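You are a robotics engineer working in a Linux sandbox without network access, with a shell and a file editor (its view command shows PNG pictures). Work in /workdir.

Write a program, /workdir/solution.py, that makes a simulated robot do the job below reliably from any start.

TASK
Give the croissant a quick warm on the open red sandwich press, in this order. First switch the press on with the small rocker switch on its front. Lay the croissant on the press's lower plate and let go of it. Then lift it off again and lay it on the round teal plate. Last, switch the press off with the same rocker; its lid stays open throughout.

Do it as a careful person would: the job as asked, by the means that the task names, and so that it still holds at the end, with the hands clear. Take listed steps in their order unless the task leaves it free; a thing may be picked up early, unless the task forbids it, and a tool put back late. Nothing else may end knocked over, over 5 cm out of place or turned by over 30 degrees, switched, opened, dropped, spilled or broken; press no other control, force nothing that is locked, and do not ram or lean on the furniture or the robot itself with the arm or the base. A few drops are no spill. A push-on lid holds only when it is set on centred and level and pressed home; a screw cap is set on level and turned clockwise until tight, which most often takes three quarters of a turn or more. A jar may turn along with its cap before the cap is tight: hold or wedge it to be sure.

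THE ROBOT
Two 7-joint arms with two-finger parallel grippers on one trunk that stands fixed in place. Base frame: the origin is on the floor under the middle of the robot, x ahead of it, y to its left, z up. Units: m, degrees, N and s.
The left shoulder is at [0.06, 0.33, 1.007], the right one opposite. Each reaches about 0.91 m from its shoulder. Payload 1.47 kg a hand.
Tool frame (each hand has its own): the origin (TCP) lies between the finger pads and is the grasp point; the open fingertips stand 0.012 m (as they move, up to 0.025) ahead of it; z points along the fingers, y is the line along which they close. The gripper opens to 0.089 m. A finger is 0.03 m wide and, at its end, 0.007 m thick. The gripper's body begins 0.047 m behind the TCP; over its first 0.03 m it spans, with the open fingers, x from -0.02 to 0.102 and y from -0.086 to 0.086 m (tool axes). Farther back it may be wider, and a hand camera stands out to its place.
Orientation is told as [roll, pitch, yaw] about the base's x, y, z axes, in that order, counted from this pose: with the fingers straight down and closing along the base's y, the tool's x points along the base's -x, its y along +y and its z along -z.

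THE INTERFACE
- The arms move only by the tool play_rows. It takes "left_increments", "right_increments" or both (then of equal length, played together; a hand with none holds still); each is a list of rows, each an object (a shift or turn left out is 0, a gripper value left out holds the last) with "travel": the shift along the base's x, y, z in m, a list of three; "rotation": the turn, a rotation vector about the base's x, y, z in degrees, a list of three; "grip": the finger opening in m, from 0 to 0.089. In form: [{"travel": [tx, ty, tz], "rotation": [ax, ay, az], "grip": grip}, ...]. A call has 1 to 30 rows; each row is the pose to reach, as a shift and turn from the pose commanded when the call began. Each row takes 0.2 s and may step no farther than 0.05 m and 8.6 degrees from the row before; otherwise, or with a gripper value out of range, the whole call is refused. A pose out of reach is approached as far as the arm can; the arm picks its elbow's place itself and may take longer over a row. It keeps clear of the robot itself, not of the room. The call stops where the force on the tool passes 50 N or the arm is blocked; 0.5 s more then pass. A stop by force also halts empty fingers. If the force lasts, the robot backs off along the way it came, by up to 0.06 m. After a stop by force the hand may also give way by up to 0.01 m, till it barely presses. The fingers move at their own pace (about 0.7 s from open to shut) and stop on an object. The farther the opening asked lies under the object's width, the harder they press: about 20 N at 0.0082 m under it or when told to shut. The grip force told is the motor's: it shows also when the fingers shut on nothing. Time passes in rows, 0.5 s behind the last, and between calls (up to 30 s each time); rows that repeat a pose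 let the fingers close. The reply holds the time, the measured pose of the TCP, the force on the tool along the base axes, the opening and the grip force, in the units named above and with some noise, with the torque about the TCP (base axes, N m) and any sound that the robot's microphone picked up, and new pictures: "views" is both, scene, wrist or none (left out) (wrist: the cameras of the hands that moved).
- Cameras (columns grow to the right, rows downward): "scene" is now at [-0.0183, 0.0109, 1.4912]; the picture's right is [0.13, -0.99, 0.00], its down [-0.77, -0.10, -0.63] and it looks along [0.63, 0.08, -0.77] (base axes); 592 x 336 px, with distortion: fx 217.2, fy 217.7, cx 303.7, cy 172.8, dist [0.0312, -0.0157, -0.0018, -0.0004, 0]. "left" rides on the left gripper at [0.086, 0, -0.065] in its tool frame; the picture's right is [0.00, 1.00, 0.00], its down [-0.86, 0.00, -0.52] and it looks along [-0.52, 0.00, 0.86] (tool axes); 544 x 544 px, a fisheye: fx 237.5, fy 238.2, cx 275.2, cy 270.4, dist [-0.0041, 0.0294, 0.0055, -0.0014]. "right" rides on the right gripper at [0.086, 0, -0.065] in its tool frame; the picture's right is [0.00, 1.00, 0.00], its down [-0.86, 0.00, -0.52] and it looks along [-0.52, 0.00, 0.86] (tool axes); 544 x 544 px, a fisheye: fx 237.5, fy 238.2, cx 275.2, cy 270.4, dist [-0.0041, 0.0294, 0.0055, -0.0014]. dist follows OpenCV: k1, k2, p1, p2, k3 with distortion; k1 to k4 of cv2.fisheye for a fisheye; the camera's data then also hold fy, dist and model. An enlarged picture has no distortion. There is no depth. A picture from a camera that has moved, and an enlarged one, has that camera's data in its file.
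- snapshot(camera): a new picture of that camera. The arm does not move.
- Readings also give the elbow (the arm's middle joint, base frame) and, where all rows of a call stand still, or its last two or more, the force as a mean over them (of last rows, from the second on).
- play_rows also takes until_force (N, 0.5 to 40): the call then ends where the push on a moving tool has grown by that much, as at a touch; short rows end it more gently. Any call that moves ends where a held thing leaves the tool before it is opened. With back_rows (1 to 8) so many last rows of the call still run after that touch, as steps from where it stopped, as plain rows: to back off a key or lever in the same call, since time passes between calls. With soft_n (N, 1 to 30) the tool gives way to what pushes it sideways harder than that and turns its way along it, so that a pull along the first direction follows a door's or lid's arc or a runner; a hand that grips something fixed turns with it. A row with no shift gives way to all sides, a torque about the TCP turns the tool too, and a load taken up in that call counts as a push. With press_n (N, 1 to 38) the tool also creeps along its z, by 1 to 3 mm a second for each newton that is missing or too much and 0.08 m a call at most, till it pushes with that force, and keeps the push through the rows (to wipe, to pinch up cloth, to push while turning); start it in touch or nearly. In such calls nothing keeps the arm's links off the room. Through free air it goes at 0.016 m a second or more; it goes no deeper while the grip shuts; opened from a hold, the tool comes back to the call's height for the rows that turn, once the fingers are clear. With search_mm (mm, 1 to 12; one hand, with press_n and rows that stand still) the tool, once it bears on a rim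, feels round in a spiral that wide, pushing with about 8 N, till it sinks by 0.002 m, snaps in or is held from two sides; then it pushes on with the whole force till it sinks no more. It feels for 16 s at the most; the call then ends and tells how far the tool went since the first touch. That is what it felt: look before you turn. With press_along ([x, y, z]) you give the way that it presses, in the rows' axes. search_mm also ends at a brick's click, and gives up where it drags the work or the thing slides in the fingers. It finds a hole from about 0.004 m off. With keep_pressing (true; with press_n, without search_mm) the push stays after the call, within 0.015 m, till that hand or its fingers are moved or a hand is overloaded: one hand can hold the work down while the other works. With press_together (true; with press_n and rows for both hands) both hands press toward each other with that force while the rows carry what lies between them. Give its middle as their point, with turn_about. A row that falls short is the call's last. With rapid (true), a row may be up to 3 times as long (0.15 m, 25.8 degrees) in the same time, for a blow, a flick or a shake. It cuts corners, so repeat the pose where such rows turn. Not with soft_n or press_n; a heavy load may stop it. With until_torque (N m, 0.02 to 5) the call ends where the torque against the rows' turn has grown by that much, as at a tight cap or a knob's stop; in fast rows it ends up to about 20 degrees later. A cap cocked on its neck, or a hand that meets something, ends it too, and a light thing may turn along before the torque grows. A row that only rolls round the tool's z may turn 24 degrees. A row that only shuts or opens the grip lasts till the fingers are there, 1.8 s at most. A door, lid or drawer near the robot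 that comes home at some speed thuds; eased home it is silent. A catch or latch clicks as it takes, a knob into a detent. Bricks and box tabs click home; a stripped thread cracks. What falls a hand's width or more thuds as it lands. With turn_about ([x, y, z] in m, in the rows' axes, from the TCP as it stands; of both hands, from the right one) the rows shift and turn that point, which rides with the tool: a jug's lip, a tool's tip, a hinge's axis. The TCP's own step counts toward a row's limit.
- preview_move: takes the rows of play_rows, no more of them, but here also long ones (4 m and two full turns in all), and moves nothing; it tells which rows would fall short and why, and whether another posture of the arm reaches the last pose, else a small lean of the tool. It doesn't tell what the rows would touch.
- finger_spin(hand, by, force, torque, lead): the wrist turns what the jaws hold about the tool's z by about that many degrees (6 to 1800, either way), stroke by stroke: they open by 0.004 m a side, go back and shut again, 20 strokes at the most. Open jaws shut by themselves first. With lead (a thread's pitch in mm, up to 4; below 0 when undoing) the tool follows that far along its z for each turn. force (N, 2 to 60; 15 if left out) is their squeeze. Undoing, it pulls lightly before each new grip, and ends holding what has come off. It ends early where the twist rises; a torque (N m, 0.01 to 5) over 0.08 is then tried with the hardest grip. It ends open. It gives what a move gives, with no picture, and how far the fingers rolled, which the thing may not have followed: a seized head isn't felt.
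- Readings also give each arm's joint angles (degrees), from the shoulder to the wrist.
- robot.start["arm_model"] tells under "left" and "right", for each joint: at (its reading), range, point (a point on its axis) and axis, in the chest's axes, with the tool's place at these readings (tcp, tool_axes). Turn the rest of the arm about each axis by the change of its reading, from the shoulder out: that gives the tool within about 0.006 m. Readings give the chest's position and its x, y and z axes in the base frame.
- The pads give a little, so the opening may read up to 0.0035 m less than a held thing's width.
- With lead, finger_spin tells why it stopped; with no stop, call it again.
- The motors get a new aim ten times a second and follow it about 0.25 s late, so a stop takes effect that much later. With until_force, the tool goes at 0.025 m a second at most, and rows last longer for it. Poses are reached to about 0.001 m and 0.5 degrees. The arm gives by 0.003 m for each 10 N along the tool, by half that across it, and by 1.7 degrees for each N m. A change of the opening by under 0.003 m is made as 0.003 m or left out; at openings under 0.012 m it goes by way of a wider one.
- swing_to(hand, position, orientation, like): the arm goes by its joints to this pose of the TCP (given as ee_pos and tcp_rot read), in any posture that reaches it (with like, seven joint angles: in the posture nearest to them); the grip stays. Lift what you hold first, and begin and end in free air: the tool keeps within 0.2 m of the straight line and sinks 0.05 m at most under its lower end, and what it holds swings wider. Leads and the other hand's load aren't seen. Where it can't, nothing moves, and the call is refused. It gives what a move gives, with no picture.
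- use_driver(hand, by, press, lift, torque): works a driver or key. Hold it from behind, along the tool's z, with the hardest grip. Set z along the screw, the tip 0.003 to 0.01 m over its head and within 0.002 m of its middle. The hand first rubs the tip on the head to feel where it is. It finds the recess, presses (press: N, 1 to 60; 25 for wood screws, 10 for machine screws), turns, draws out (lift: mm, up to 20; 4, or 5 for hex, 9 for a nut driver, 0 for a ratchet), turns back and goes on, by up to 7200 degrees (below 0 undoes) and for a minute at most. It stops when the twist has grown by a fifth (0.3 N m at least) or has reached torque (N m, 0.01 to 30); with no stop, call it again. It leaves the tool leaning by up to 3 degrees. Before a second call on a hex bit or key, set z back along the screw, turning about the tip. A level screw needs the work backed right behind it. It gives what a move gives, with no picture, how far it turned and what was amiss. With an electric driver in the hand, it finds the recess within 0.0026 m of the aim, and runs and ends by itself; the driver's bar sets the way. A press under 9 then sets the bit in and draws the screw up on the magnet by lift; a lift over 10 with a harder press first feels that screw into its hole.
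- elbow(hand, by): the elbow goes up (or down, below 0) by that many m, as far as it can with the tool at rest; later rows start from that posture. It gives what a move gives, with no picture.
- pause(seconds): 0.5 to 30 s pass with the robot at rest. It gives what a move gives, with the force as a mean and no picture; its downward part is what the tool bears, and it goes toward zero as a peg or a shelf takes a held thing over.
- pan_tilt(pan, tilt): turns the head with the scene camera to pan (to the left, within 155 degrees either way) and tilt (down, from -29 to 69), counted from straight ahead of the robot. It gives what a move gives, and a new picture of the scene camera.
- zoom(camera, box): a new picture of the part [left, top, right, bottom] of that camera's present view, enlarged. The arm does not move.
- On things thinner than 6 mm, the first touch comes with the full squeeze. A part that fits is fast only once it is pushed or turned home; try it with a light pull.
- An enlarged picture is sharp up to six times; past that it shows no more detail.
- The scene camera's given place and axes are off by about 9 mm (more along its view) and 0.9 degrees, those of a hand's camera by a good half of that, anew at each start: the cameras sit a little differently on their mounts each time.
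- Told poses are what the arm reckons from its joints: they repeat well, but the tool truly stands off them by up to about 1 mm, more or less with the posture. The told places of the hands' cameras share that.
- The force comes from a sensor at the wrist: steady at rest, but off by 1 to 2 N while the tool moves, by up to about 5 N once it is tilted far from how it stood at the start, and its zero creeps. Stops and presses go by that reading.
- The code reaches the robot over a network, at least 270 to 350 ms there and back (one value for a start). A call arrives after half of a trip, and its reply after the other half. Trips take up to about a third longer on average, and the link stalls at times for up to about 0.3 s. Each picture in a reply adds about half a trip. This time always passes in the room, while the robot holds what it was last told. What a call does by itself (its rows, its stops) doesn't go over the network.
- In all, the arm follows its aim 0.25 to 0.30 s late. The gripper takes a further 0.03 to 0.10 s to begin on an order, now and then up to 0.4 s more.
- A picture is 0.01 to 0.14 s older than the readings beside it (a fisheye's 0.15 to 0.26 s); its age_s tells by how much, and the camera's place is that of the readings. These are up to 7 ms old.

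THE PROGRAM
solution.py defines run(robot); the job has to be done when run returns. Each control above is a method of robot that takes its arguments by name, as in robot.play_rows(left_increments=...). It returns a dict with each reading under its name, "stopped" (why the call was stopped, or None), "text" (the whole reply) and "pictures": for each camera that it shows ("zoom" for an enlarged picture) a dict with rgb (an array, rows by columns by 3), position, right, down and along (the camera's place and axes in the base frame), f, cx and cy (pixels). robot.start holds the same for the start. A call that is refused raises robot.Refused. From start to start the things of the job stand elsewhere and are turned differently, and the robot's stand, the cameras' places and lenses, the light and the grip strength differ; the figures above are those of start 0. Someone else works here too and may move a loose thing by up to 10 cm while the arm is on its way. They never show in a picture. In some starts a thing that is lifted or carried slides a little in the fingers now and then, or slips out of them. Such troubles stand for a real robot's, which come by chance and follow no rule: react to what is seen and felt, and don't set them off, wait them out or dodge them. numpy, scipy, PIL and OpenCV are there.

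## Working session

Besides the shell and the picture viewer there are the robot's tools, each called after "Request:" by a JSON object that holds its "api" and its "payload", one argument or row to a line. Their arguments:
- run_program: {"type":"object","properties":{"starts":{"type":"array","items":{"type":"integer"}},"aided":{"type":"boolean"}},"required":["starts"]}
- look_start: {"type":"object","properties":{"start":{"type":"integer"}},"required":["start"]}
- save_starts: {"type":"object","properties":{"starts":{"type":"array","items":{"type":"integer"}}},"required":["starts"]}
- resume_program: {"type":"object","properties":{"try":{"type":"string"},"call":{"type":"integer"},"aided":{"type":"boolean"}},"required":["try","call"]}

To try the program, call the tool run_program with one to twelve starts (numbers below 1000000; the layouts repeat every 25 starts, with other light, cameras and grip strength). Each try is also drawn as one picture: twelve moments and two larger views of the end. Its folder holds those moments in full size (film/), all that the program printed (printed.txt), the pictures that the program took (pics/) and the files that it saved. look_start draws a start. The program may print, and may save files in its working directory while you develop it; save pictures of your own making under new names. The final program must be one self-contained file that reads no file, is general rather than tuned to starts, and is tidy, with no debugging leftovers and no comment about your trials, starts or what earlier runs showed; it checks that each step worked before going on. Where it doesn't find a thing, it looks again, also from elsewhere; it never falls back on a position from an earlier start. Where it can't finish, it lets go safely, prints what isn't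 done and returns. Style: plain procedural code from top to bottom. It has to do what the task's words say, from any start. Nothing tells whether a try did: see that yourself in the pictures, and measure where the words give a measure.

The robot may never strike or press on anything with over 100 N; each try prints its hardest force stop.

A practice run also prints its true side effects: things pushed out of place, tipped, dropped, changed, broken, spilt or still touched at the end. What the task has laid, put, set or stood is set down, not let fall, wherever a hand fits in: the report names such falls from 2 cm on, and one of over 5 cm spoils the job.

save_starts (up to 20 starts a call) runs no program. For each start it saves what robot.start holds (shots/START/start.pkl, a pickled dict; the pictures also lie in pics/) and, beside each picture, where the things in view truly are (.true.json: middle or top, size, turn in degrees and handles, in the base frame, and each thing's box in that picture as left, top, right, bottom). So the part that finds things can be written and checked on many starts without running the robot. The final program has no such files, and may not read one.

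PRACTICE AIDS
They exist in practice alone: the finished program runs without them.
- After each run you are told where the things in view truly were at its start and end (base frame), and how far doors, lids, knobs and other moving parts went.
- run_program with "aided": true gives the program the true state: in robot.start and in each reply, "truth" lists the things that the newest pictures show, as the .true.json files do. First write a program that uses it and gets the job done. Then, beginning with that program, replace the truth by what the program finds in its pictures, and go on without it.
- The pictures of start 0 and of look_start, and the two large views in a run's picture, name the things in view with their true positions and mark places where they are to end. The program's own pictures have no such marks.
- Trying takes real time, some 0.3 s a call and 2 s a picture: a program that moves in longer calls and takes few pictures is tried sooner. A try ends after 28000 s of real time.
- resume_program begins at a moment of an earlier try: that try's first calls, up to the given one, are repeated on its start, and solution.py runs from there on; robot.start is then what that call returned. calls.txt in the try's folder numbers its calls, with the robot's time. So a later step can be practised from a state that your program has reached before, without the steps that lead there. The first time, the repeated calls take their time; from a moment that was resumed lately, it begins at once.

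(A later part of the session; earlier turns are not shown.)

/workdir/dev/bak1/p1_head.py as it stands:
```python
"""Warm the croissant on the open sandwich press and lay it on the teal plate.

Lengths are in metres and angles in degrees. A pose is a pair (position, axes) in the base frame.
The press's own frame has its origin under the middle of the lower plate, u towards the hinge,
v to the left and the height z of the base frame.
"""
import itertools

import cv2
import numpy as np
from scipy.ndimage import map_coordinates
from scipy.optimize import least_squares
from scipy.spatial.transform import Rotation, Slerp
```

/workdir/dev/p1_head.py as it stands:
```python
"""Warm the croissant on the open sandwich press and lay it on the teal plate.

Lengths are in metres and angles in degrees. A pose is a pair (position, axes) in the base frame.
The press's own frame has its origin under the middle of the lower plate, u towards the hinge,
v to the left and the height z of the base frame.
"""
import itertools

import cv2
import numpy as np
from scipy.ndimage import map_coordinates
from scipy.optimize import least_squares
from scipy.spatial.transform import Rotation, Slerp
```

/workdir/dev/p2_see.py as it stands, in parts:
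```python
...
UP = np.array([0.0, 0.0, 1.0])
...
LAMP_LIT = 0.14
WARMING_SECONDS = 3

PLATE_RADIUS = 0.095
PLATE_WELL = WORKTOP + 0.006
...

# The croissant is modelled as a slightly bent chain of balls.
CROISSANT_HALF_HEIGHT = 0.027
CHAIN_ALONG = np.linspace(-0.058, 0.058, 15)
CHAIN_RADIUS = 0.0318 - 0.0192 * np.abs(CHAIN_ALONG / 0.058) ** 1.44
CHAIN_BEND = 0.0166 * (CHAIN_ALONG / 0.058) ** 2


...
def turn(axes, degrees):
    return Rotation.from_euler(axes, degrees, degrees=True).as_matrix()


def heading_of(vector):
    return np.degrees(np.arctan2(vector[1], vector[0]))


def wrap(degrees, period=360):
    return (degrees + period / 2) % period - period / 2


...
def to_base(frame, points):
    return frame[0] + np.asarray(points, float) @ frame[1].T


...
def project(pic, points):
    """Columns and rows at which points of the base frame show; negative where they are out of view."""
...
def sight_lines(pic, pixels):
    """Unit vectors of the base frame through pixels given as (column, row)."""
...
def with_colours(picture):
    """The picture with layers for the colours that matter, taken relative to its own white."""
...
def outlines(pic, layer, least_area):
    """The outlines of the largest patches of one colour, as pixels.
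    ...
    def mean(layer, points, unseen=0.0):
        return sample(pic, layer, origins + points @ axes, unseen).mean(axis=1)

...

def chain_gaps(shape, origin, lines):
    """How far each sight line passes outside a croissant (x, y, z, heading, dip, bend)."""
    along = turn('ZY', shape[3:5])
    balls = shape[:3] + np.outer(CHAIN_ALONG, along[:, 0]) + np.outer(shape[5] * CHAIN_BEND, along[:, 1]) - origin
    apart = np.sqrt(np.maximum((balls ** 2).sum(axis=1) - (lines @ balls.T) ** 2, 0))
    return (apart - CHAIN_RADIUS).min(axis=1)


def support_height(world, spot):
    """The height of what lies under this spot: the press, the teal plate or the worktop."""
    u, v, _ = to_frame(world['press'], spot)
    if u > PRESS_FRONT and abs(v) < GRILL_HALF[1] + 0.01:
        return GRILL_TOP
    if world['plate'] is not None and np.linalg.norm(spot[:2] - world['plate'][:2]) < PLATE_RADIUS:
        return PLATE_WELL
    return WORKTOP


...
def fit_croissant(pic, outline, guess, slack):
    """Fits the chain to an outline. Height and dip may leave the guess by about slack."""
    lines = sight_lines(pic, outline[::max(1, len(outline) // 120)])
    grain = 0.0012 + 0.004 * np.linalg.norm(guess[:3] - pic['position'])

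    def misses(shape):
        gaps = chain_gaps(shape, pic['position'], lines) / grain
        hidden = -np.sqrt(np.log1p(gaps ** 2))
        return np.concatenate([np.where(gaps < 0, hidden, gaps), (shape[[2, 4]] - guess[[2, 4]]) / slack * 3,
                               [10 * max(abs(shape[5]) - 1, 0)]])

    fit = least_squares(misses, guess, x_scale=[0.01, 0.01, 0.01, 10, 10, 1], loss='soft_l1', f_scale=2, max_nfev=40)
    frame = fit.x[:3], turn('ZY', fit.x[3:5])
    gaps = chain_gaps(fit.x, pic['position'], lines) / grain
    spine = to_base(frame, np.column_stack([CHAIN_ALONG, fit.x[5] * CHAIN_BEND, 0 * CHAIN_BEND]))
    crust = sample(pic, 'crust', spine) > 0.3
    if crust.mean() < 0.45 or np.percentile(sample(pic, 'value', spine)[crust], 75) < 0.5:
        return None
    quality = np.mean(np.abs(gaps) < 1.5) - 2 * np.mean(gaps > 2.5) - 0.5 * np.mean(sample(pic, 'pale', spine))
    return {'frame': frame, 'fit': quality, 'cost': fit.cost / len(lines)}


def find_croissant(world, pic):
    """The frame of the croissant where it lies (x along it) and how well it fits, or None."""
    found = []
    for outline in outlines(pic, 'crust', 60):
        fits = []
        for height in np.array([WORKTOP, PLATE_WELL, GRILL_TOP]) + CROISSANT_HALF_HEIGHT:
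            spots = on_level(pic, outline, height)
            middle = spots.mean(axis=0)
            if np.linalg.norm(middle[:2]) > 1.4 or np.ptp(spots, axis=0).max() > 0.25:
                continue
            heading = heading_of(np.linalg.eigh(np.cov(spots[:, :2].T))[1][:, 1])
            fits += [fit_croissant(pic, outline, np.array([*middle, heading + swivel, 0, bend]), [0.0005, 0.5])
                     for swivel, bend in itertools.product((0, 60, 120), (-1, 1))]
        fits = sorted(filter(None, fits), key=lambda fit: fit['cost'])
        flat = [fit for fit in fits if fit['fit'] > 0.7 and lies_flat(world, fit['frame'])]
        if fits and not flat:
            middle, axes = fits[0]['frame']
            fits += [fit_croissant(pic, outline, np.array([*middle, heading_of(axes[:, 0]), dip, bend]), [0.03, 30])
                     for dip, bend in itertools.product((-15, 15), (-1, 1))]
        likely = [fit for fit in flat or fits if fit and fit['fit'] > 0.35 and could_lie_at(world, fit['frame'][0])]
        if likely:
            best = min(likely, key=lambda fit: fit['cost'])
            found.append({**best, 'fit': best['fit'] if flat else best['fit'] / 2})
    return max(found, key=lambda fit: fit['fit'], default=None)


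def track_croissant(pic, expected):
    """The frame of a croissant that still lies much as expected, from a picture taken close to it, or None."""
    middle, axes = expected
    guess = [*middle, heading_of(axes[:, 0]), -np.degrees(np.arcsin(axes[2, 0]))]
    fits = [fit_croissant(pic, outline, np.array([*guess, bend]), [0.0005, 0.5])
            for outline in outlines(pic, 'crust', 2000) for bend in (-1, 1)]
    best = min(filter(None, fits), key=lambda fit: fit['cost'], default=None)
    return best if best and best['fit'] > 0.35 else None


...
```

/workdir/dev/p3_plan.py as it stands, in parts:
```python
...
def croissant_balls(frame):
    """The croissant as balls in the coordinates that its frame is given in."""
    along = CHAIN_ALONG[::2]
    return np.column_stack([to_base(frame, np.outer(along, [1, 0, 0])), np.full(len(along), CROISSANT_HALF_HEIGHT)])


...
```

View /workdir/runs/023_start205/film.png

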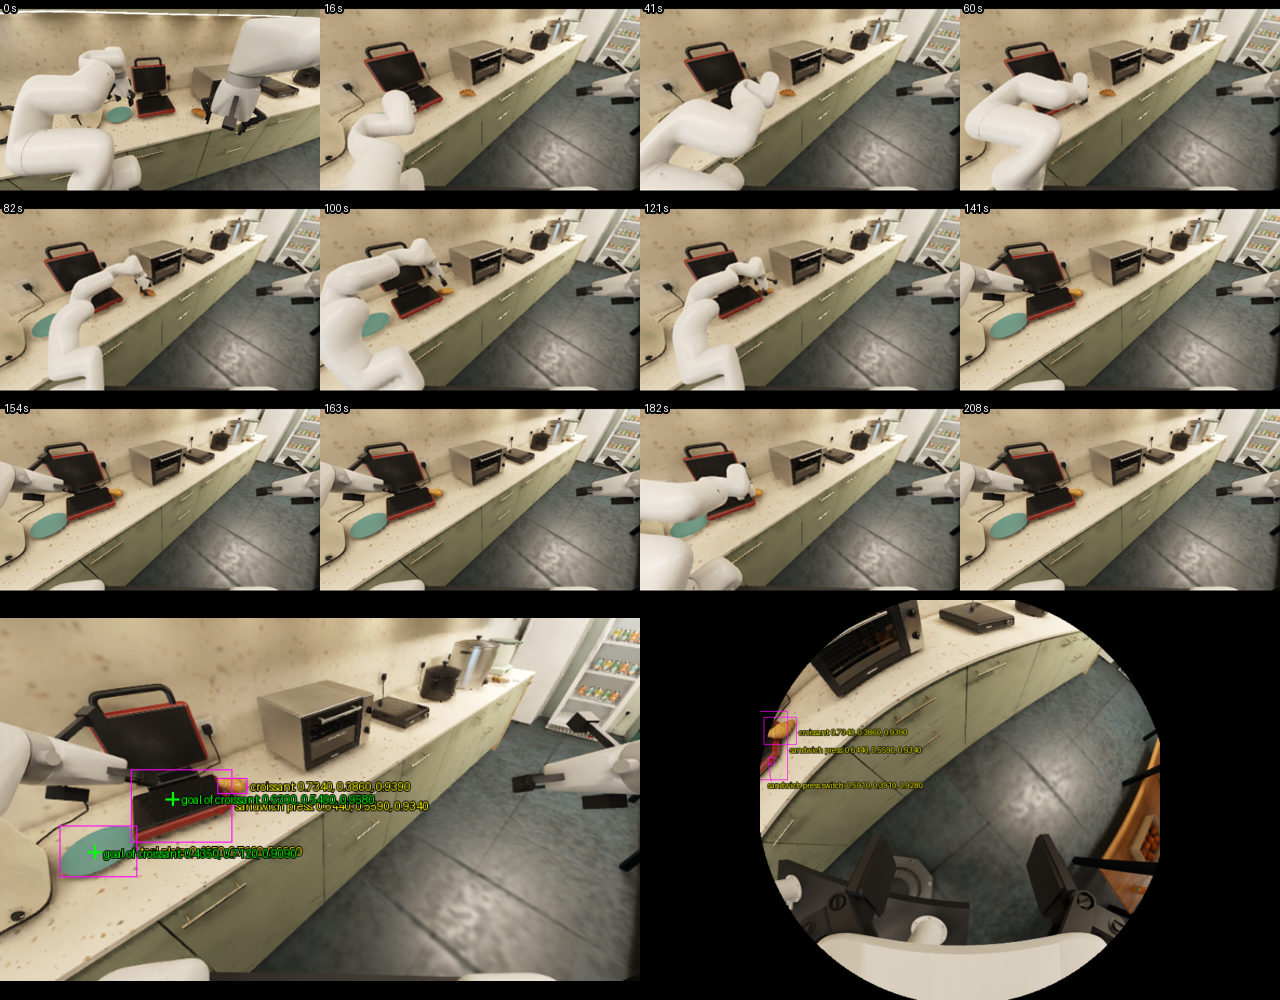

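```bash
cd /workdir/dev; f=../runs/023_start206/log.txt; n=$(grep -n "lay_croissant" $f | head -1| cut -d: -f1); sed -n "$n,\$p" $f | sed -E 's/ J \[[^]]*\]//' | grep -v "go_to True\|picture\|choose_transfer  (\|=> let_go\|find_again\|camera_shift\|find_plate" | cut -c1-200 | sed 's/^ *//' | sed -n '1,100p'; for s in 201 204; do f=../runs/023_start$s/log.txt; grep -A22 "FAKE SLIP" $f | grep "FAKE\|find_croissant\|foot" | sed -E 's/ J \[[^]]*\]//' | cut -c1-200; grep "held thing" $f | sed -E 's/ J \[[^]]*\]//' | cut -c1-200; done
```

```text
lay_croissant  grill_goals on_grill
transfer  grill_goals
=> choose_transfer (right,466,<[0.796, -0.0505, 0.985] [170, 0, 0]>) [180.  55. -10. -10.] 
#32 t58.1 play_rows right n12 <[0.7054, -0.4036, 0.996] [20, -54, 163]> F [-0.3, 0.7, 0.3] w 0.0883 0.0 C[32, -15, -69] y15 t0 foot0.9 
reach_round  right 466
find_croissant {frame:<[0.7407, -0.4141, 0.9269] [16, 0, 0]> fit:1 cost:0.08483} ERR [1.7, -0.1, -0.1] 0.5 
#34 t62.4 play_rows right n9 <[0.7151, -0.4085, 0.9723] [20, -54, 163]> F [-0.1, 0.4, 0.2] w 0.0883 0.0 C[23, -8, -45] y15 t0 foot0.9 
track_croissant {frame:<[0.7402, -0.4146, 0.9269] [-164, 0, 0]> fit:1 cost:0.1014} ERR [1.2, -0.6, -0.1] 0.5 
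#36 t66.2 play_rows right n13 <[0.7205, -0.4114, 0.9589] [19, -54, 163]> F [-1.1, 0.6, -0.1] w 0.0883 0.0 C[18, -5, -32] y15 t0 foot0.9 STOP stopped in row 12 (right hand): the force on the tool
=> reach_round False  
#37 t68.3 play_rows right n6 <[0.7044, -0.403, 0.9951] [20, -54, 163]> F [-0.3, 0.1, 0.1] w 0.0883 0.0 C[33, -16, -68] y15 t0 foot0.9 
find_croissant {frame:<[0.7409, -0.4145, 0.9269] [-165, 0, 0]> fit:1 cost:0.08568} ERR [1.9, -0.5, -0.1] 0.5 
=> transfer False  
transfer  grill_goals
=> choose_transfer (right,247,<[0.781, -0.0506, 0.985] [-60, 0, 0]>) [180.   0. -27.   0.] 
#41 t73.1 play_rows right n8 <[0.734, -0.3803, 0.9985] [15, 0, 153]> F [-0.3, -0.9, 0.3] w 0.0883 0.1 C[10, -32, -72] y15 t0 foot0.9 
reach_round  right 247
find_croissant {frame:<[0.7411, -0.4134, 0.927] [16, 0, 0]> fit:0.9635 cost:0.1451} ERR [2.1, 0.6, -0.0] 0.7 
#43 t77.3 play_rows right n9 <[0.7362, -0.3893, 0.9749] [16, 0, 153]> F [-0.3, 0.1, -0.1] w 0.0883 0.3 C[7, -24, -48] y15 t0 foot0.9 
track_croissant {frame:<[0.7407, -0.4126, 0.9268] [-164, 0, 0]> fit:0.8987 cost:0.2175} ERR [1.7, 1.4, -0.2] 1.0 
#45 t81.4 play_rows right n14 <[0.7381, -0.3965, 0.9564] [16, 0, 153]> F [-0.3, 0.6, -0.5] w 0.0883 0.0 C[3, -17, -29] y15 t0 foot0.9 
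track_croissant {frame:<[0.7403, -0.4128, 0.9268] [-164, 0, 0]> fit:0.814 cost:0.2895} ERR [1.3, 1.2, -0.2] 1.4 
#47 t85.5 play_rows right n14 <[0.7403, -0.4065, 0.9398] [17, -1, 153]> F [-0.2, 0.4, -0.2] w 0.0883 0.1 C[0, -8, -13] y15 t0 foot0.9 
track_croissant {frame:<[0.7407, -0.4137, 0.9268] [-160, 0, 0]> fit:0.7391 cost:0.4654} ERR [1.7, 0.3, -0.2] 5.3 
=> reach_round True  
squeeze  right 247
#49 t87.5 play_rows right n1 <[0.7406, -0.4061, 0.9406] [17, -1, 153]> F [-0.3, 0.4, 1.0] w 0.0573 3.2 C[0, -8, -14] y16 t2 foot0.898 
#50 t88.8 pause right 0.0568 2.8 [-0.23, 0.59, 1.02] 
=> squeeze True  
lift  right
#51 t90.8 play_rows right n6 <[0.7407, -0.4061, 0.9654] [17, -1, 153]> F [-0.4, 0.2, -1.1] w 0.0568 2.7 C[0, -8, -13] y16 t3 foot0.923 
=> lift True  
FAKE SLIP {'which': 0, 'at': -0.0020176385891736252, 'n': 0} [-0.05464851 -0.14760607  1.01294364]
#52 t95.1 play_rows right n17 <[0.7611, -0.1954, 1.0253] [78, 0, 153]> F [-0.2, 0.1, -0.7] w 0.0568 2.8 C[0, -8, -14] y77 t3 foot0.982 
#53 t96.6 play_rows right n1 <[0.761, -0.1955, 1.0253] [78, 0, 153]> F [-0.4, 0.3, -0.1] w 0.0888 0.0  
#54 t98.2 play_rows right n4 <[0.7608, -0.1954, 1.0747] [78, 0, 153]> F [-0.2, 0.2, -0.3] w 0.0888 0.2  
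#55 t99.4 play_rows right n1 <[0.7608, -0.1953, 1.0746] [78, 0, 153]> F [-0.3, 0.0, 0.0] w 0.0557 0.1  
set_down  right 247
=> set_down False  
let_go  right 247
#56 t100.9 play_rows right n1 <[0.7608, -0.1953, 1.0746] [78, 0, 153]> F [-0.2, 0.0, 0.0] w 0.0888 0.0  
#57 t103.5 play_rows right n9 <[0.732, -0.1888, 1.1331] [78, 0, 153]> F [-0.1, 0.6, 0.0] w 0.0888 0.0  
find_croissant {frame:<[0.857, -0.2626, 0.9269] [59, 0, 0]> fit:0.3276 cost:0.385} ERR [3.0, -0.6, -2.1] 2.4 
=> transfer False  (1.7s)
transfer  grill_goals
=> choose_transfer (right,396,<[0.796, -0.0205, 0.985] [-170, 0, 0]>) [180.  42. -10. -10.] 
#61 t107.5 play_rows right n8 <[0.8301, -0.274, 0.9999] [58, -41, 167]> F [-0.7, 0.4, 0.4] w 0.0888 0.0 C[25, -10, -71] y57 t149 foot0.889 
reach_round  right 396
find_croissant {frame:<[0.855, -0.2613, 0.9269] [-122, 0, 0]> fit:0.9104 cost:0.2238} ERR [1.0, 0.7, -2.1] 0.6 
#63 t110.8 play_rows right n9 <[0.8371, -0.2692, 0.9726] [56, -41, 167]> F [-0.5, 0.2, 0.0] w 0.0888 0.1 C[17, -8, -44] y57 t149 foot0.889 
track_croissant {frame:<[0.8544, -0.262, 0.9267] [-122, 0, 0]> fit:0.891 cost:0.2464} ERR [0.4, -0.0, -2.3] 0.6 
#65 t114.6 play_rows right n12 <[0.8422, -0.2676, 0.9561] [57, -41, 167]> F [-0.4, 0.5, 0.0] w 0.0888 0.1 C[12, -5, -27] y57 t149 foot0.889 
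track_croissant {frame:<[0.8536, -0.2628, 0.9265] [-122, 0, 0]> fit:0.7939 cost:0.3114} ERR [-0.4, -0.8, -2.5] 0.6 
#67 t118.8 play_rows right n14 <[0.8483, -0.2659, 0.936] [56, -41, 167]> F [-0.3, 0.0, 0.1] w 0.0888 0.0 C[7, -1, -7] y57 t149 foot0.889 
track_croissant {frame:<[0.8528, -0.2637, 0.9264] [-123, 0, 0]> fit:0.8455 cost:0.3177} ERR [-1.2, -1.7, -2.6] -0.5 
=> reach_round True  
squeeze  right 396
#69 t121.3 play_rows right n1 <[0.848, -0.2662, 0.9374] [56, -41, 167]> F [-0.9, -0.2, 2.7] w 0.0575 3.9 C[8, -1, -8] y57 t150 foot0.889 
#70 t122.6 pause right 0.0575 3.8 [-0.94, -0.23, 2.59] 
=> squeeze True  
lift  right
#71 t124.7 play_rows right n6 <[0.8483, -0.2658, 0.9619] [56, -41, 167]> F [-0.4, 0.2, -0.7] w 0.0573 3.3 C[7, -1, -8] y57 t150 foot0.914 
=> lift True  
carry_to  right 396 <[0.796, -0.0205, 0.985] [-170, 0, 0]> grill_goals
#72 t126.9 play_rows right n20 <[0.8302, -0.1955, 0.9853] [42, -41, 166]> F [-2.8, -5.3, 3.7] w 0.0584 4.9 C[4, -2, -4] y38 t142 foot0.929 STOP stopped in row 7 (right hand): the held thing left
choose_goal  right 396 ([490..<[0.8159, 0.0095, 0.985] [-10, 0, 0]>],arr)
=> choose_goal <[0.796, -0.0205, 0.985] [-170, 0, 0]>  
#74 t131.0 play_rows right n14 <[0.7933, -0.0362, 1.017] [10, -41, 167]> F [-0.4, 0.6, 0.0] w 0.0559 0.0  
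=> carry_to None  
set_down  right 396
=> set_down False  
let_go  right 396
#75 t132.4 play_rows right n1 <[0.7931, -0.0353, 1.0175] [10, -41, 167]> F [-0.4, 0.5, 0.2] w 0.0888 0.0  
#76 t135.0 play_rows right n9 <[0.7752, -0.0251, 1.0786] [10, -41, 167]> F [-0.2, 0.6, 0.5] w 0.0888 0.1  
find_croissant None  
#79 t141.7 play_rows right n24 <[0.3797, -0.4197, 1.2196] [5, -45, 179]> F [-0.1, 0.3, 0.5] w 0.0888 0.2  
#80 t143.0 swing_to right n0 <[0.3799, -0.4201, 1.22] [5, -45, -180]> F [-0.1, 0.7, 0.3] w 0.0888 0.1  
survey 
find_croissant {frame:<[0.6639, -0.2773, 0.927] [111, 0, 0]> fit:0.7365 cost:0.2498} ERR [-6.1, 3.7, -2.0] -8.8 
find_croissant {frame:<[0.6778, -0.2779, 0.927] [120, 0, 0]> fit:0.9589 cost:0.1403} ERR [7.8, 3.1, -2.0] -0.4 
find_croissant {frame:<[0.6841, -0.2804, 0.927] [122, 0, 0]> fit:1 cost:0.0653} ERR [14.1, 0.6, -2.0] 1.7 
=> survey True  
=> transfer False  
transfer  grill_goals
=> choose_transfer (right,402,<[0.796, -0.0505, 0.985] [170, 0, 0]>) [180.  42.   0.   0.] 
#86 t151.8 play_rows right n17 <[0.672, -0.2604, 0.9978] [-58, -42, 180]> F [-0.2, 0.7, -0.1] w 0.0888 0.0 C[16, -13, -69] y120 t31 foot0.889 
reach_round  right 402
find_croissant {frame:<[0.6718, -0.2799, 0.9269] [-60, 0, 0]> fit:0.8947 cost:0.233} ERR [1.8, 1.1, -2.1] -0.4 
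#88 t155.9 play_rows right n9 <[0.6632, -0.2652, 0.9731] [-60, -42, 180]> F [0.0, 0.0, -0.4] w 0.0888 0.0 C[17, -2, -44] y120 t31 foot0.889 
track_croissant {frame:<[0.6718, -0.2801, 0.9267] [120, 0, 0]> fit:0.8553 cost:0.2653} ERR [1.8, 0.9, -2.3] -0.5 
#90 t160.1 play_rows right n14 <[0.6669, -0.2714, 0.9543] [-60, -42, 180]> F [-0.4, 0.3, -0.5] w 0.0888 0.0 C[10, -2, -25] y120 t31 foot0.889 
track_croissant {frame:<[0.6715, -0.2792, 0.9265] [120, 0, 0]> fit:0.8092 cost:0.2957} ERR [1.5, 1.8, -2.5] -0.1 
#92 t164.2 play_rows right n14 <[0.6688, -0.2752, 0.9354] [-60, -42, 180]> F [-0.3, 0.1, -0.1] w 0.0888 0.1 C[6, -2, -6] y120 t31 foot0.889 
track_croissant {frame:<[0.6714, -0.2785, 0.9264] [117, 0, 0]> fit:0.7475 cost:0.3479} ERR [1.4, 2.5, -2.6] -2.6 
=> reach_round True  
squeeze  right 402
#94 t166.2 play_rows right n1 <[0.6689, -0.2741, 0.9356] [-61, -42, -180]> F [0.2, 1.1, 1.1] w 0.0575 4.3 C[8, 0, -6] y121 t28 foot0.89 
#95 t167.5 pause right 0.0575 3.5 [0.16, 1.48, 1.59] 
=> squeeze True  
lift  right
    FAKE SLIP {'which': 1, 'at': 0.012569457184801687, 'n': 1} [-0.07947505  0.16318474  1.00800035]
    #62 t121.7 play_rows right n14 <[0.7336, 0.1069, 1.0172] [48, -49, 180]> F [-0.7, -0.1, -1.2] w 0.0571 2.7 C[7, -1, -12] y47 t3 foot0.975 
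      find_croissant {frame:<[0.679, 0.1959, 0.9283] [49, 11, 0]> fit:0.4848 cost:0.07939} ERR [0.0, -0.1, -5.7] 0.1 
      #71 t134.3 play_rows right n7 <[0.6649, 0.1805, 1.004] [49, -44, -180]> F [-0.8, 0.0, -0.2] w 0.0887 0.1 C[21, 0, -70] y49 t169 foot0.894 
    FAKE SLIP {'which': 0, 'at': 0.0018947120477166377, 'n': 0} [-0.04447133 -0.15219046  1.00352487]
    #44 t79.8 play_rows right n10 <[0.769, -0.2036, 1.0128] [-12, -35, -167]> F [-0.5, 0.7, -0.6] w 0.0568 2.1 C[5, 2, -13] y-5 t6 foot0.969 
      find_croissant {frame:<[0.7136, -0.3777, 0.9269] [160, 0, 0]> fit:0.8782 cost:0.2239} ERR [2.6, 0.3, -0.1] 1.9 
      #53 t92.6 play_rows right n9 <[0.6909, -0.3687, 0.9978] [-21, -42, -180]> F [-1.2, 0.0, 0.0] w 0.0884 0.1 C[22, -2, -71] y-22 t0 foot0.9 
      #42 t75.3 play_rows right n6 <[0.8417, -0.2633, 0.9511] [-6, -35, -168]> F [-0.6, 0.1, -0.4] w 0.0568 2.6 C[4, 2, -12] y2 t5 foot0.909 STOP stopped in row 4 (right hand): the held thing left the
```

```bash
cd /workdir/dev; grep -n "#36 \|#34 \|#32 " ../runs/023_start206/log.txt | cut -c1-420; grep -n "^36\b\| 36 " ../runs/023_start206/calls.txt | head -3 | cut -c1-400; grep find_neigh ../runs/023_start206/log.txt; cat t_map.py; cat t_plan.py | head -50
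```

```text
82:      #32 t58.1 play_rows right n12 <[0.7054, -0.4036, 0.996] [20, -54, 163]> F [-0.3, 0.7, 0.3] w 0.0883 0.0 J [-43, 20, 29, 107, -107, -7, 78, 182, -410, 1266] C[32, -15, -69] y15 t0 foot0.9 
88:      #34 t62.4 play_rows right n9 <[0.7151, -0.4085, 0.9723] [20, -54, 163]> F [-0.1, 0.4, 0.2] w 0.0883 0.0 J [-50, 26, 39, 104, -120, -1, 87, 192, -437, 1251] C[23, -8, -45] y15 t0 foot0.9 
91:      #36 t66.2 play_rows right n13 <[0.7205, -0.4114, 0.9589] [19, -54, 163]> F [-1.1, 0.6, -0.1] w 0.0883 0.0 J [-50, 29, 39, 103, -120, 0, 86, 200, -444, 1244] C[18, -5, -32] y15 t0 foot0.9 STOP stopped in row 12 (right hand): the force on the tool changed by as much as was asked; the commanded pose now 
36:36 66.2 s play_rows
find_neighbour (-0.114,-0.452)  
find_neighbour None  
find_neighbour (-0.118,-0.452)  
find_neighbour None  
exec(open('t_plan.py').read().split("if __name__")[0])
import sys
rng=np.random.default_rng(0)
def free(w,c,m=0.0):
    b=croissant_balls(c); b[:,3]=CHAIN_RADIUS[::2]; p=to_frame(w['press'],b[:,:3])
    for lo,hi in [([-0.118,-0.148],[0.3,0.148]),([-0.122,-2],[1,-0.44]),([0.21,-2],[1,2])]:
        g=np.linalg.norm(np.maximum(np.maximum(np.array(lo)-p[:,:2],p[:,:2]-hi),0),axis=1)
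        if (g<b[:,3]+m).any(): return False
    return p[:,0].min()>-0.35
tot=bad=hard=0
for s in range(25):
    w,c=layout(s); gg=grill_goals(w); wg=None; out=[]
    n=0
    while n<int(sys.argv[1]):
        a=rng.uniform(0,2*np.pi); r=rng.uniform(0.05,0.1); c2=(c[0]+[r*np.cos(a),r*np.sin(a),0],c[1])
        if not free(w,c2,0.01): continue
        n+=1; tot+=1
        o=transfer_options(w,c2,gg)
        if not o:
            wg=wg or worktop_goals(w,gg); o=transfer_options(w,c2,wg)
            tag='W' if o else 'NONE'; bad+=not o
            out.append(f"{tag}{(to_frame(w['press'],c2[0])[:2]*1000).astype(int)}")
        elif abs(G[o[0][2]][3])>=20: hard+=1
    o=transfer_options(w,c,gg)
    print(s,(to_frame(w['press'],c[0])[:2]*1000).astype(int),int(wrap(heading_of(c[1][:,0]),180)),desc(w,o[0]) if o else None,*out)
print(tot,'none',bad,'skew20',hard)
exec(open('p1_head.py').read()+open('p2_see.py').read()+open('p3_plan.py').read())
import json,time,sys
G=grid([0, 180], [0, 15, 25, 35, 42, 49, 55], [-27, -20, -10, 0, 10, 20, 27], [-20, -10, 0, 10, 20])
def layout(s):
    T={}
    for c in ['scene','left','right']:
        for t in json.load(open(f'../shots/{s}/pics/000_{c}.true.json'))['things']: T[t['name']]=t
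    pp=T['second sandwich press plate']
    w={'press':(np.array(pp['top'][:2]+[0.]),turn('z',pp['yaw']+90)),'plate':np.array(T['teal plate']['centre'][:2]+[PLATE_WELL]),'neighbours':[(-0.122,-0.44),(-0.145,0.41)]}
    return w,(np.array(T['croissant']['centre']),turn('z',T['croissant']['yaw']))
def desc(w,o):
    return '%.1f %s g%s -> %s h%d'%(o[0],o[1][0],G[o[2]][1:].astype(int),(to_frame(w['press'],o[3][0])[:2]*1000).round().astype(int),wrap(heading_of(o[3][1][:,0])+G[o[2]][0]))
if __name__=='__main__':
  for s in range(25):
    w,c=layout(s); t0=time.time()
    gg=grill_goals(w); o=transfer_options(w,c,gg); t1=time.time()
    if not o: print(s,'NONE',np.min(gg[1]),[np.min(grasp_costs(w,h,[c])) for h in HANDS]); continue
    o2=transfer_options(w,o[0][3],plate_goals(w))
    rr=[]
    for a,oo in ((c,o[0]),(o[0][3],o2[0])):
        _,h,g,goal=oo
        A=grasp_pose(a,g);B=grasp_pose(goal,g)
        balls=np.vstack([hand_balls(0.06),croissant_balls((to_frame(A,a[0]),A[1].T@a[1]))])
        r=find_route(w,h,(A[0]+CARRY_HEIGHT*UP,A[1]),(B[0]+CARRY_HEIGHT*UP,B[1]),balls,low=True)
        rr.append(r and round(max(p[0][2] for p in r),3))
    print(s,desc(w,o[0]),'|',desc(w,o2[0]),rr,'%.1fs %.1fs'%(t1-t0,time.time()-t1))
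```

```bash
cd /workdir/dev; mkdir -p bak2; cp p*.py bak2/; cat > t_collect.py <<'E'
# gathers close-range outlines with the true pose, for fitting the croissant's model
exec(open('p1_head.py').read()+open('p2_see.py').read())
import pickle,sys,glob
out=[]
for f in sorted(sum([glob.glob(f'../runs/{a}*/data.pkl') for a in sys.argv[1:]],[])):
  for d in pickle.load(open(f,'rb')):
    if d['world'].get('press') is None or d['cam']=='scene': continue
    if not any(s in d['stack'] for s in ('reach_round','find_again')) or 'survey' in d['stack']: continue
    pic=with_colours(d['pic']); pic['position']=pic['position']+d['pose'][1]@d['world']['camera_shift'][d['cam']]
    o=outlines(pic,'crust',1000)
    if not o: continue
    c=d['truth']['croissant']; px=np.array(project(pic,c['centre']))
    o=min(o,key=lambda o:np.linalg.norm(o.mean(0)-px))
    out.append({'tag':(f.split('/')[2],d['n']),'origin':pic['position'],'lines':sight_lines(pic,o[::max(1,len(o)//120)]),'c':c})
pickle.dump(out,open('outl.pkl','wb')); print(len(out))
import collections; print(collections.Counter(o['c'].get('tilt') for o in out)); print(out[0]['c'])
E
python3 t_collect.py 018 019 023
```

```text
375
Counter({0: 285, 107: 63, 31: 10, 180: 6, 169: 5, 149: 5, 134: 1})
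{'name': 'croissant', 'centre': [0.601, -0.524, 0.927], 'size': [0.14, 0.066, 0.054], 'yaw': 1.0, 'tilt': 0, 'foot_top_z': [0.9, 0.954]}
```

```bash
cd /workdir/dev; cat > t_model.py <<'E'
exec(open('p1_head.py').read()+open('p2_see.py').read())
import pickle
O=pickle.load(open('outl.pkl','rb'))
S=np.linspace(-1,1,15)
def gaps(P,pos,yaw,roll,o):
    L,r0,dr,pw,bend,ratio,y0,z0=P
    axes=turn('ZYX',[yaw,0,roll])*[1,1,ratio]
    l=o['lines']@axes; l/=np.linalg.norm(l,axis=1,keepdims=True)
    b=np.column_stack([L*S,y0+bend*S**2,z0*S**2])-(o['origin']-pos)@axes
    ap=np.sqrt(np.maximum((b**2).sum(1)-(l@b.T)**2,0))
    return (ap-(r0-dr*np.abs(S)**pw)).min(1)
def rob(g): 
    g=g/0.0017; return np.where(g<0,-np.sqrt(np.log1p(g**2)),np.sqrt(np.log1p(g**2))*1.3)
P0=np.array([0.058,0.0318,0.0192,1.44,0.0166,1.12,0,0])
sel=[o for i,o in enumerate(O) if o['c']['tilt'] not in (134,169) and (i%4==0 or (o['c']['tilt']!=0 and i%2==0))]
def best(P,o):
    t=o['c']['tilt']; 
    return min(((np.sum(rob(gaps(P,np.array(o['c']['centre']),o['c']['yaw']+e,s*t,o))**2),e,s*t) for e in (0,180) for s in (1,-1)))
for it in range(2):
    B=[best(P0,o) for o in sel]
    f=lambda P:np.concatenate([rob(gaps(P,np.array(o['c']['centre']),o['c']['yaw']+b[1],b[2],o)) for o,b in zip(sel,B)])
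    r=least_squares(f,P0,x_scale=[.01,.01,.01,1,.01,1,.01,.01]); P0=r.x; print(P0.round(4),r.cost/len(r.fun))
import collections; print(collections.Counter(b[1:] for b in B))
for t in (0,107,31,149,180): print(t,np.mean([b[0]/len(o['lines']) for o,b in zip(sel,B) if o['c']['tilt']==t]))
E
python3 t_model.py
```

```text
[ 5.7800e-02  3.2300e-02  1.9100e-02  1.5618e+00  1.6600e-02  1.1764e+00
 -4.0000e-04 -3.0000e-04] 0.38430623363456057
[ 5.7800e-02  3.2300e-02  1.9100e-02  1.5618e+00  1.6600e-02  1.1764e+00
 -4.0000e-04 -3.0000e-04] 0.38430623161203625
Counter({(0, 0): 71, (0, -107): 25, (0, 107): 6, (0, -31): 5, (0, -149): 3, (0, -180): 2})
0 0.69769151325715
107 0.9153304617526891
31 0.6239786794673731
149 0.7943246584266778
180 0.8548464351955609
```

```bash
cd /workdir/dev; python3 - <<'E'
import re
s=open('p2_see.py').read()
def rep(a,b):
    global s
    assert s.count(a)==1,a
    s=s.replace(a,b)
rep('''# The croissant is modelled as a slightly bent chain of balls.
CROISSANT_HALF_HEIGHT = 0.027
CHAIN_ALONG = np.linspace(-0.058, 0.058, 15)
CHAIN_RADIUS = 0.0318 - 0.0192 * np.abs(CHAIN_ALONG / 0.058) ** 1.44
CHAIN_BEND = 0.0166 * (CHAIN_ALONG / 0.058) ** 2
''','''# The croissant is modelled as a slightly bent chain of flattened balls.
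CROISSANT_HALF_HEIGHT = 0.027
CROISSANT_HALF_WIDTH = 0.032
CHAIN = np.array([[0.058 * part, 0.0166 * part ** 2, 0] for part in np.linspace(-1, 1, 15)])
CHAIN_RADIUS = CROISSANT_HALF_WIDTH - 0.019 * np.abs(np.linspace(-1, 1, 15)) ** 1.56
''')
a=s.index('def chain_gaps'); b=s.index('def support_height')
s=s[:a]+'''def chain_frame(shape):
    """The frame of the chain for a croissant (x, y, z, heading, dip, roll). Rolled on its side, it stands higher."""
    rise = (CROISSANT_HALF_WIDTH - CROISSANT_HALF_HEIGHT) * np.sin(np.radians(shape[5])) ** 2
    return shape[:3] + rise * UP, turn('ZYX', shape[3:])


def chain_gaps(shape, origin, lines):
    """How far each sight line passes outside a croissant."""
    middle, axes = chain_frame(shape)
    rounding = axes * [1, 1, CROISSANT_HALF_WIDTH / CROISSANT_HALF_HEIGHT]
    balls, lines = CHAIN - (origin - middle) @ rounding, lines @ rounding
    along = (lines @ balls.T) / np.linalg.norm(lines, axis=1, keepdims=True)
    return (np.sqrt(np.maximum((balls ** 2).sum(axis=1) - along ** 2, 0)) - CHAIN_RADIUS).min(axis=1)


'''+s[b:]
rep('''                               [10 * max(abs(shape[5]) - 1, 0)]])

    fit = least_squares(misses, guess, x_scale=[0.01, 0.01, 0.01, 10, 10, 1], loss='soft_l1', f_scale=2, max_nfev=40)
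    frame = fit.x[:3], turn('ZY', fit.x[3:5])
    gaps = chain_gaps(fit.x, pic['position'], lines) / grain
    spine = to_base(frame, np.column_stack([CHAIN_ALONG, fit.x[5] * CHAIN_BEND, 0 * CHAIN_BEND]))
''','''                               [ROLLPRIOR * np.sin(np.radians(shape[5]))]])

    fit = least_squares(misses, guess, x_scale=[0.01, 0.01, 0.01, 10, 10, 45], loss='soft_l1', f_scale=2, max_nfev=40)
    gaps = chain_gaps(fit.x, pic['position'], lines) / grain
    spine = to_base(chain_frame(fit.x), CHAIN)
''')
rep("return {'frame': frame, 'fit': quality, 'cost': fit.cost / len(lines)}","return {'frame': (fit.x[:3], turn('ZY', fit.x[3:5])), 'fit': quality, 'cost': fit.cost / len(lines)}")
rep('''[*middle, heading + swivel, 0, bend]), [0.0005, 0.5])
                     for swivel, bend in itertools.product((0, 60, 120), (-1, 1))]''','''[*middle, heading + swivel, 0, roll]), [0.0005, 0.5])
                     for swivel, roll in ((0, 0), (0, 90), (0, 180), (0, 270), (60, 0), (60, 180), (120, 0), (120, 180))]''')
rep('''dip, bend]), [0.03, 30])
                     for dip, bend in itertools.product((-15, 15), (-1, 1))]''','''dip, roll]), [0.03, 30])
                     for dip, roll in itertools.product((-15, 15), (0, 180))]''')
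rep('''[*guess, bend]), [0.0005, 0.5])
            for outline in outlines(pic, 'crust', 2000) for bend in (-1, 1)]''','''[*guess, roll]), [0.0005, 0.5])
            for outline in outlines(pic, 'crust', 2000) for roll in (0, 90, 180, 270)]''')
s=s.replace("WARMING_SECONDS = 3\n","WARMING_SECONDS = 3\nROLLPRIOR = 3\n")
open('p2_see.py','w').write(s)
s=open('p3_plan.py').read()
rep('''    along = CHAIN_ALONG[::2]
    return np.column_stack([to_base(frame, np.outer(along, [1, 0, 0])), np.full(len(along), CROISSANT_HALF_HEIGHT)])''','''    middles = to_base(frame, CHAIN[::2] * [1, 0, 0])
    return np.column_stack([middles, np.full(len(middles), CROISSANT_HALF_HEIGHT)])''')
open('p3_plan.py','w').write(s)
E
cat > t_refit.py <<'E'
import sys,time
src=sys.argv[1]
exec(open('p1_head.py').read()+open(src).read())
exec(sys.argv[2])
import pickle,glob
E=[];N=[];T=[]
for f in sorted(sum([glob.glob(f'../runs/{a}*/data.pkl') for a in sys.argv[3:]],[])):
  for d in pickle.load(open(f,'rb')):
    if d['world'].get('press') is None and 'survey' not in d['stack']: continue
    w=dict(d['world']); 
    if w.get('press') is None:
        pp=d['truth']['second sandwich press plate']; w['press']=(np.array(pp['top'][:2]+[0.]),turn('z',pp['yaw']+90)); w['plate']=np.array(d['truth']['teal plate']['centre'])
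    if not any(s in d['stack'] for s in ('reach_round','find_again','inspect_press','survey')): continue
    if 'inspect_press' in d['stack'] and d['n']>20: continue
    if 'start205' in f and d['n']>75: continue
    pic=with_colours(d['pic'])
    if d['cam']!='scene': pic['position']=pic['position']+d['pose'][1]@d['world']['camera_shift'][d['cam']]
    if 'croissant' not in d['truth']: continue
    c=d['truth']['croissant']
    kind='sv' if 'survey' in d['stack'] else 'rr' if 'reach_round' in d['stack'] else 'fa' if 'find_again' in d['stack'] else 'ins'
    t0=time.process_time()
    if kind=='rr' and d['pose'][0][2]-c['centre'][2]<0.055:
        kind='tr'; r=track_croissant(pic,(np.array([c['centre'][0]+.002,c['centre'][1]+.002,support_height(w,np.array(c['centre']))+.027]),turn('z',c['yaw']+2)))
    else: r=find_croissant(w,pic)
    T.append(time.process_time()-t0)
    if c['tilt']==107: kind+='S'
    tag=f.split('/')[2],d['n'],kind,d['cam']
    if r is None: N.append(tag)
    else: E.append((round(float(np.linalg.norm((r['frame'][0]-c['centre'])[:2])*1000),1),tag,round(float(r['fit']),2),round(float(wrap(heading_of(r['frame'][1][:,0])-c['yaw'],180)),1)))
print('time',np.mean(T),np.max(T))
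for k in ('sv','ins','rr','tr','fa','svS','rrS','trS','faS'):
    e=[x for x in E if x[1][2]==k]
    if not e: continue
    print(k,len(e),'mm',np.percentile([x[0] for x in e],[50,90,99,100]).round(1),'deg',np.percentile([abs(x[3]) for x in e],[50,90,99,100]).round(1),'fit',np.percentile([x[2] for x in e],[0,10,50]).round(2),'None',len([n for n in N if n[2]==k]))
    for x in sorted(e)[-2:]: print('   ',x)
E
export OMP_NUM_THREADS=1 OPENBLAS_NUM_THREADS=1; (python3 t_refit.py bak2/p2_see.py 0 018 019 023 > /tmp/a.txt &  python3 t_refit.py p2_see.py 0 018 019 023 > /tmp/b.txt; wait); cat /tmp/a.txt; echo; cat /tmp/b.txt
```

```text
time 0.1252706348181821 1.0663370900000047
sv 82 mm [11.8 25.7 36.6 51.2] deg [ 1.8  9.1 12.9 16.1] fit [0.35 0.85 0.97] None 6
    (33.2, ('019_start22', 5, 'sv', 'scene'), 0.88, -2.2)
    (51.2, ('023_start201', 5, 'sv', 'scene'), 0.82, -8.9)
ins 65 mm [ 5.4 10.7 37.5 67.8] deg [ 0.7  2.2  7.5 13.1] fit [0.32 0.86 0.98] None 18
    (20.5, ('019_start19', 8, 'ins', 'left'), 1.0, -3.7)
    (67.8, ('023_start203', 8, 'ins', 'left'), 0.4, 13.1)
rr 66 mm [1.5 2.4 3.5 3.6] deg [0.3 0.7 1.1 1.2] fit [0.5  0.92 0.97] None 0
    (3.4, ('019_start20', 40, 'rr', 'right'), 0.98, -0.3)
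    (3.6, ('018_start9', 34, 'rr', 'right'), 0.83, 0.3)
tr 183 mm [1.7 3.  4.1 5.2] deg [0.5 1.5 5.2 6.4] fit [0.67 0.8  0.94] None 0
    (4.8, ('023_start201', 74, 'tr', 'right'), 1.0, 1.4)
    (5.2, ('023_start201', 76, 'tr', 'right'), 1.0, 1.6)
fa 63 mm [1.4 2.7 4.3 5.5] deg [0.4 1.1 3.1 4.1] fit [0.33 0.92 0.98] None 1
    (3.5, ('018_start9', 36, 'fa', 'right'), 0.84, 0.4)
    (5.5, ('023_start205', 71, 'fa', 'left'), 0.48, -4.1)
svS 3 mm [15.3 21.1 22.5 22.6] deg [11.5 14.8 15.5 15.6] fit [0.42 0.49 0.75] None 0
    (15.3, ('023_start203', 123, 'svS', 'right'), 0.94, 11.5)
    (22.6, ('023_start203', 124, 'svS', 'scene'), 0.42, -1.8)
rrS 15 mm [ 1.8  8.6 10.2 10.4] deg [ 0.5 10.7 12.  12.1] fit [0.26 0.29 0.73] None 0
    (8.9, ('023_start203', 116, 'rrS', 'left'), 0.29, 6.7)
    (10.4, ('023_start203', 91, 'rrS', 'left'), 0.29, -8.8)
trS 29 mm [1.6 8.6 9.2 9.3] deg [ 0.4  6.5 15.2 16.5] fit [0.49 0.53 0.64] None 0
    (8.8, ('023_start203', 108, 'trS', 'left'), 0.58, 5.6)
    (9.3, ('023_start203', 110, 'trS', 'left'), 0.57, -5.2)
faS 19 mm [ 5.4 10.  10.8 10.9] deg [ 2.8 10.9 18.3 19.3] fit [0.26 0.28 0.34] None 0
    (10.5, ('023_start203', 93, 'faS', 'left'), 0.29, -8.6)
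    (10.9, ('023_start203', 87, 'faS', 'left'), 0.26, -19.3)

time 0.20903996896000035 1.6946372000000025
sv 84 mm [11.4 27.4 40.  44.7] deg [ 1.4  6.  24.7 32. ] fit [0.47 0.88 0.98] None 4
    (39.0, ('019_start21', 3, 'sv', 'left'), 0.99, 0.9)
    (44.7, ('023_start201', 5, 'sv', 'scene'), 0.98, -0.6)
ins 67 mm [ 5.5 14.7 23.2 24.7] deg [0.9 2.7 6.2 6.9] fit [0.32 0.89 0.99] None 16
    (22.4, ('019_start23', 14, 'ins', 'right'), 1.0, -2.5)
    (24.7, ('019_start19', 8, 'ins', 'left'), 1.0, -6.9)
rr 66 mm [1.3 2.8 3.6 3.6] deg [0.4 0.8 1.7 2.7] fit [0.5  0.94 1.  ] None 0
    (3.6, ('018_start9', 34, 'rr', 'right'), 0.88, 2.7)
    (3.6, ('019_start20', 40, 'rr', 'right'), 0.98, -0.3)
tr 183 mm [1.6 3.3 5.  6.5] deg [0.5 1.4 2.6 3.6] fit [0.6  0.83 0.96] None 0
    (5.2, ('023_start201', 76, 'tr', 'right'), 0.99, 1.5)
    (6.5, ('018_start6', 40, 'tr', 'right'), 0.82, 2.5)
fa 63 mm [1.5 2.9 6.8 9.1] deg [0.4 1.  4.2 6.1] fit [0.48 0.96 0.99] None 1
    (5.4, ('023_start204', 50, 'fa', 'right'), 0.9, 2.3)
    (9.1, ('023_start205', 71, 'fa', 'left'), 0.48, -6.1)
svS 3 mm [11.6 18.6 20.2 20.4] deg [ 4.6 16.5 19.2 19.5] fit [0.45 0.52 0.79] None 0
    (11.6, ('023_start203', 123, 'svS', 'right'), 1.0, 19.5)
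    (20.4, ('023_start203', 124, 'svS', 'scene'), 0.45, -1.4)
rrS 15 mm [1.5 2.  2.5 2.6] deg [0.3 1.3 1.3 1.3] fit [0.78 0.78 0.9 ] None 0
    (2.0, ('023_start203', 116, 'rrS', 'left'), 0.81, 1.3)
    (2.6, ('023_start203', 85, 'rrS', 'left'), 0.78, 1.3)
trS 29 mm [1.5 2.1 2.4 2.5] deg [0.2 0.5 0.9 1. ] fit [0.77 0.84 0.92] None 0
    (2.3, ('023_start202', 94, 'trS', 'left'), 0.85, -0.0)
    (2.5, ('023_start202', 140, 'trS', 'left'), 0.85, 0.0)
faS 19 mm [1.6 2.5 2.8 2.8] deg [0.4 1.2 1.3 1.3] fit [0.42 0.77 0.91] None 0
    (2.8, ('023_start203', 81, 'faS', 'left'), 0.42, -1.2)
    (2.8, ('023_start203', 102, 'faS', 'left'), 0.92, -1.3)
```

```bash
cd /workdir/dev; export OMP_NUM_THREADS=1 OPENBLAS_NUM_THREADS=1; (python3 t_refit.py p2_see.py ROLLPRIOR=6 018 019 023 > /tmp/a.txt &  python3 t_refit.py p2_see.py ROLLPRIOR=12 018 019 023 > /tmp/b.txt; wait); grep -v "^    " /tmp/a.txt; echo; grep -v "^    " /tmp/b.txt
```

```text
time 0.21868490230727294 1.8468291599999986
sv 84 mm [11.1 25.9 36.9 47.5] deg [ 1.5  6.6 18.7 23.6] fit [0.47 0.88 0.99] None 4
ins 67 mm [ 5.7 14.5 38.9 66.8] deg [ 1.   3.3 12.7 24.6] fit [0.31 0.89 0.99] None 16
rr 66 mm [1.3 2.7 3.5 3.6] deg [0.4 0.8 1.8 2.8] fit [0.5  0.94 1.  ] None 0
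tr 183 mm [1.6 3.2 5.1 6.3] deg [0.5 1.4 2.5 3.6] fit [0.6  0.82 0.96] None 0
fa 63 mm [1.4 2.9 6.8 9.1] deg [0.4 1.  4.2 6.1] fit [0.48 0.96 0.99] None 1
svS 3 mm [11.8 22.8 25.3 25.6] deg [ 6.5 17.1 19.4 19.7] fit [0.37 0.46 0.83] None 0
rrS 15 mm [1.5 2.1 2.5 2.6] deg [0.3 1.2 1.3 1.3] fit [0.78 0.78 0.9 ] None 0
trS 29 mm [1.5 2.1 2.3 2.4] deg [0.2 0.5 0.9 1. ] fit [0.77 0.84 0.92] None 0
faS 19 mm [1.6 2.5 2.8 2.8] deg [0.4 1.3 2.6 2.9] fit [0.42 0.78 0.91] None 0

time 0.21403055157818193 1.7974065989999986
sv 83 mm [11.7 26.2 36.4 47.5] deg [ 1.8  7.  18.9 24.6] fit [0.47 0.88 0.99] None 5
ins 67 mm [ 5.7 13.8 39.1 67.5] deg [1.  3.4 6.  6.1] fit [0.31 0.89 0.99] None 16
rr 66 mm [1.3 2.7 3.3 3.6] deg [0.4 0.8 1.8 2.9] fit [0.5  0.94 1.  ] None 0
tr 183 mm [1.5 2.9 4.2 5.4] deg [0.5 1.2 1.6 3.2] fit [0.61 0.82 0.95] None 0
fa 63 mm [1.3 2.8 5.5 8.1] deg [0.4 1.  3.9 5.4] fit [0.48 0.97 0.99] None 1
svS 3 mm [12.5 23.4 25.8 26.1] deg [15.4 19.  19.8 19.9] fit [0.38 0.46 0.77] None 0
rrS 15 mm [1.5 2.  2.5 2.6] deg [0.3 1.2 1.3 1.3] fit [0.77 0.78 0.89] None 0
trS 29 mm [1.5 2.1 2.3 2.4] deg [0.2 0.5 0.8 0.9] fit [0.78 0.84 0.92] None 0
faS 19 mm [1.6 2.5 2.8 2.8] deg [0.4 1.3 2.6 2.9] fit [0.42 0.78 0.9 ] None 0
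```

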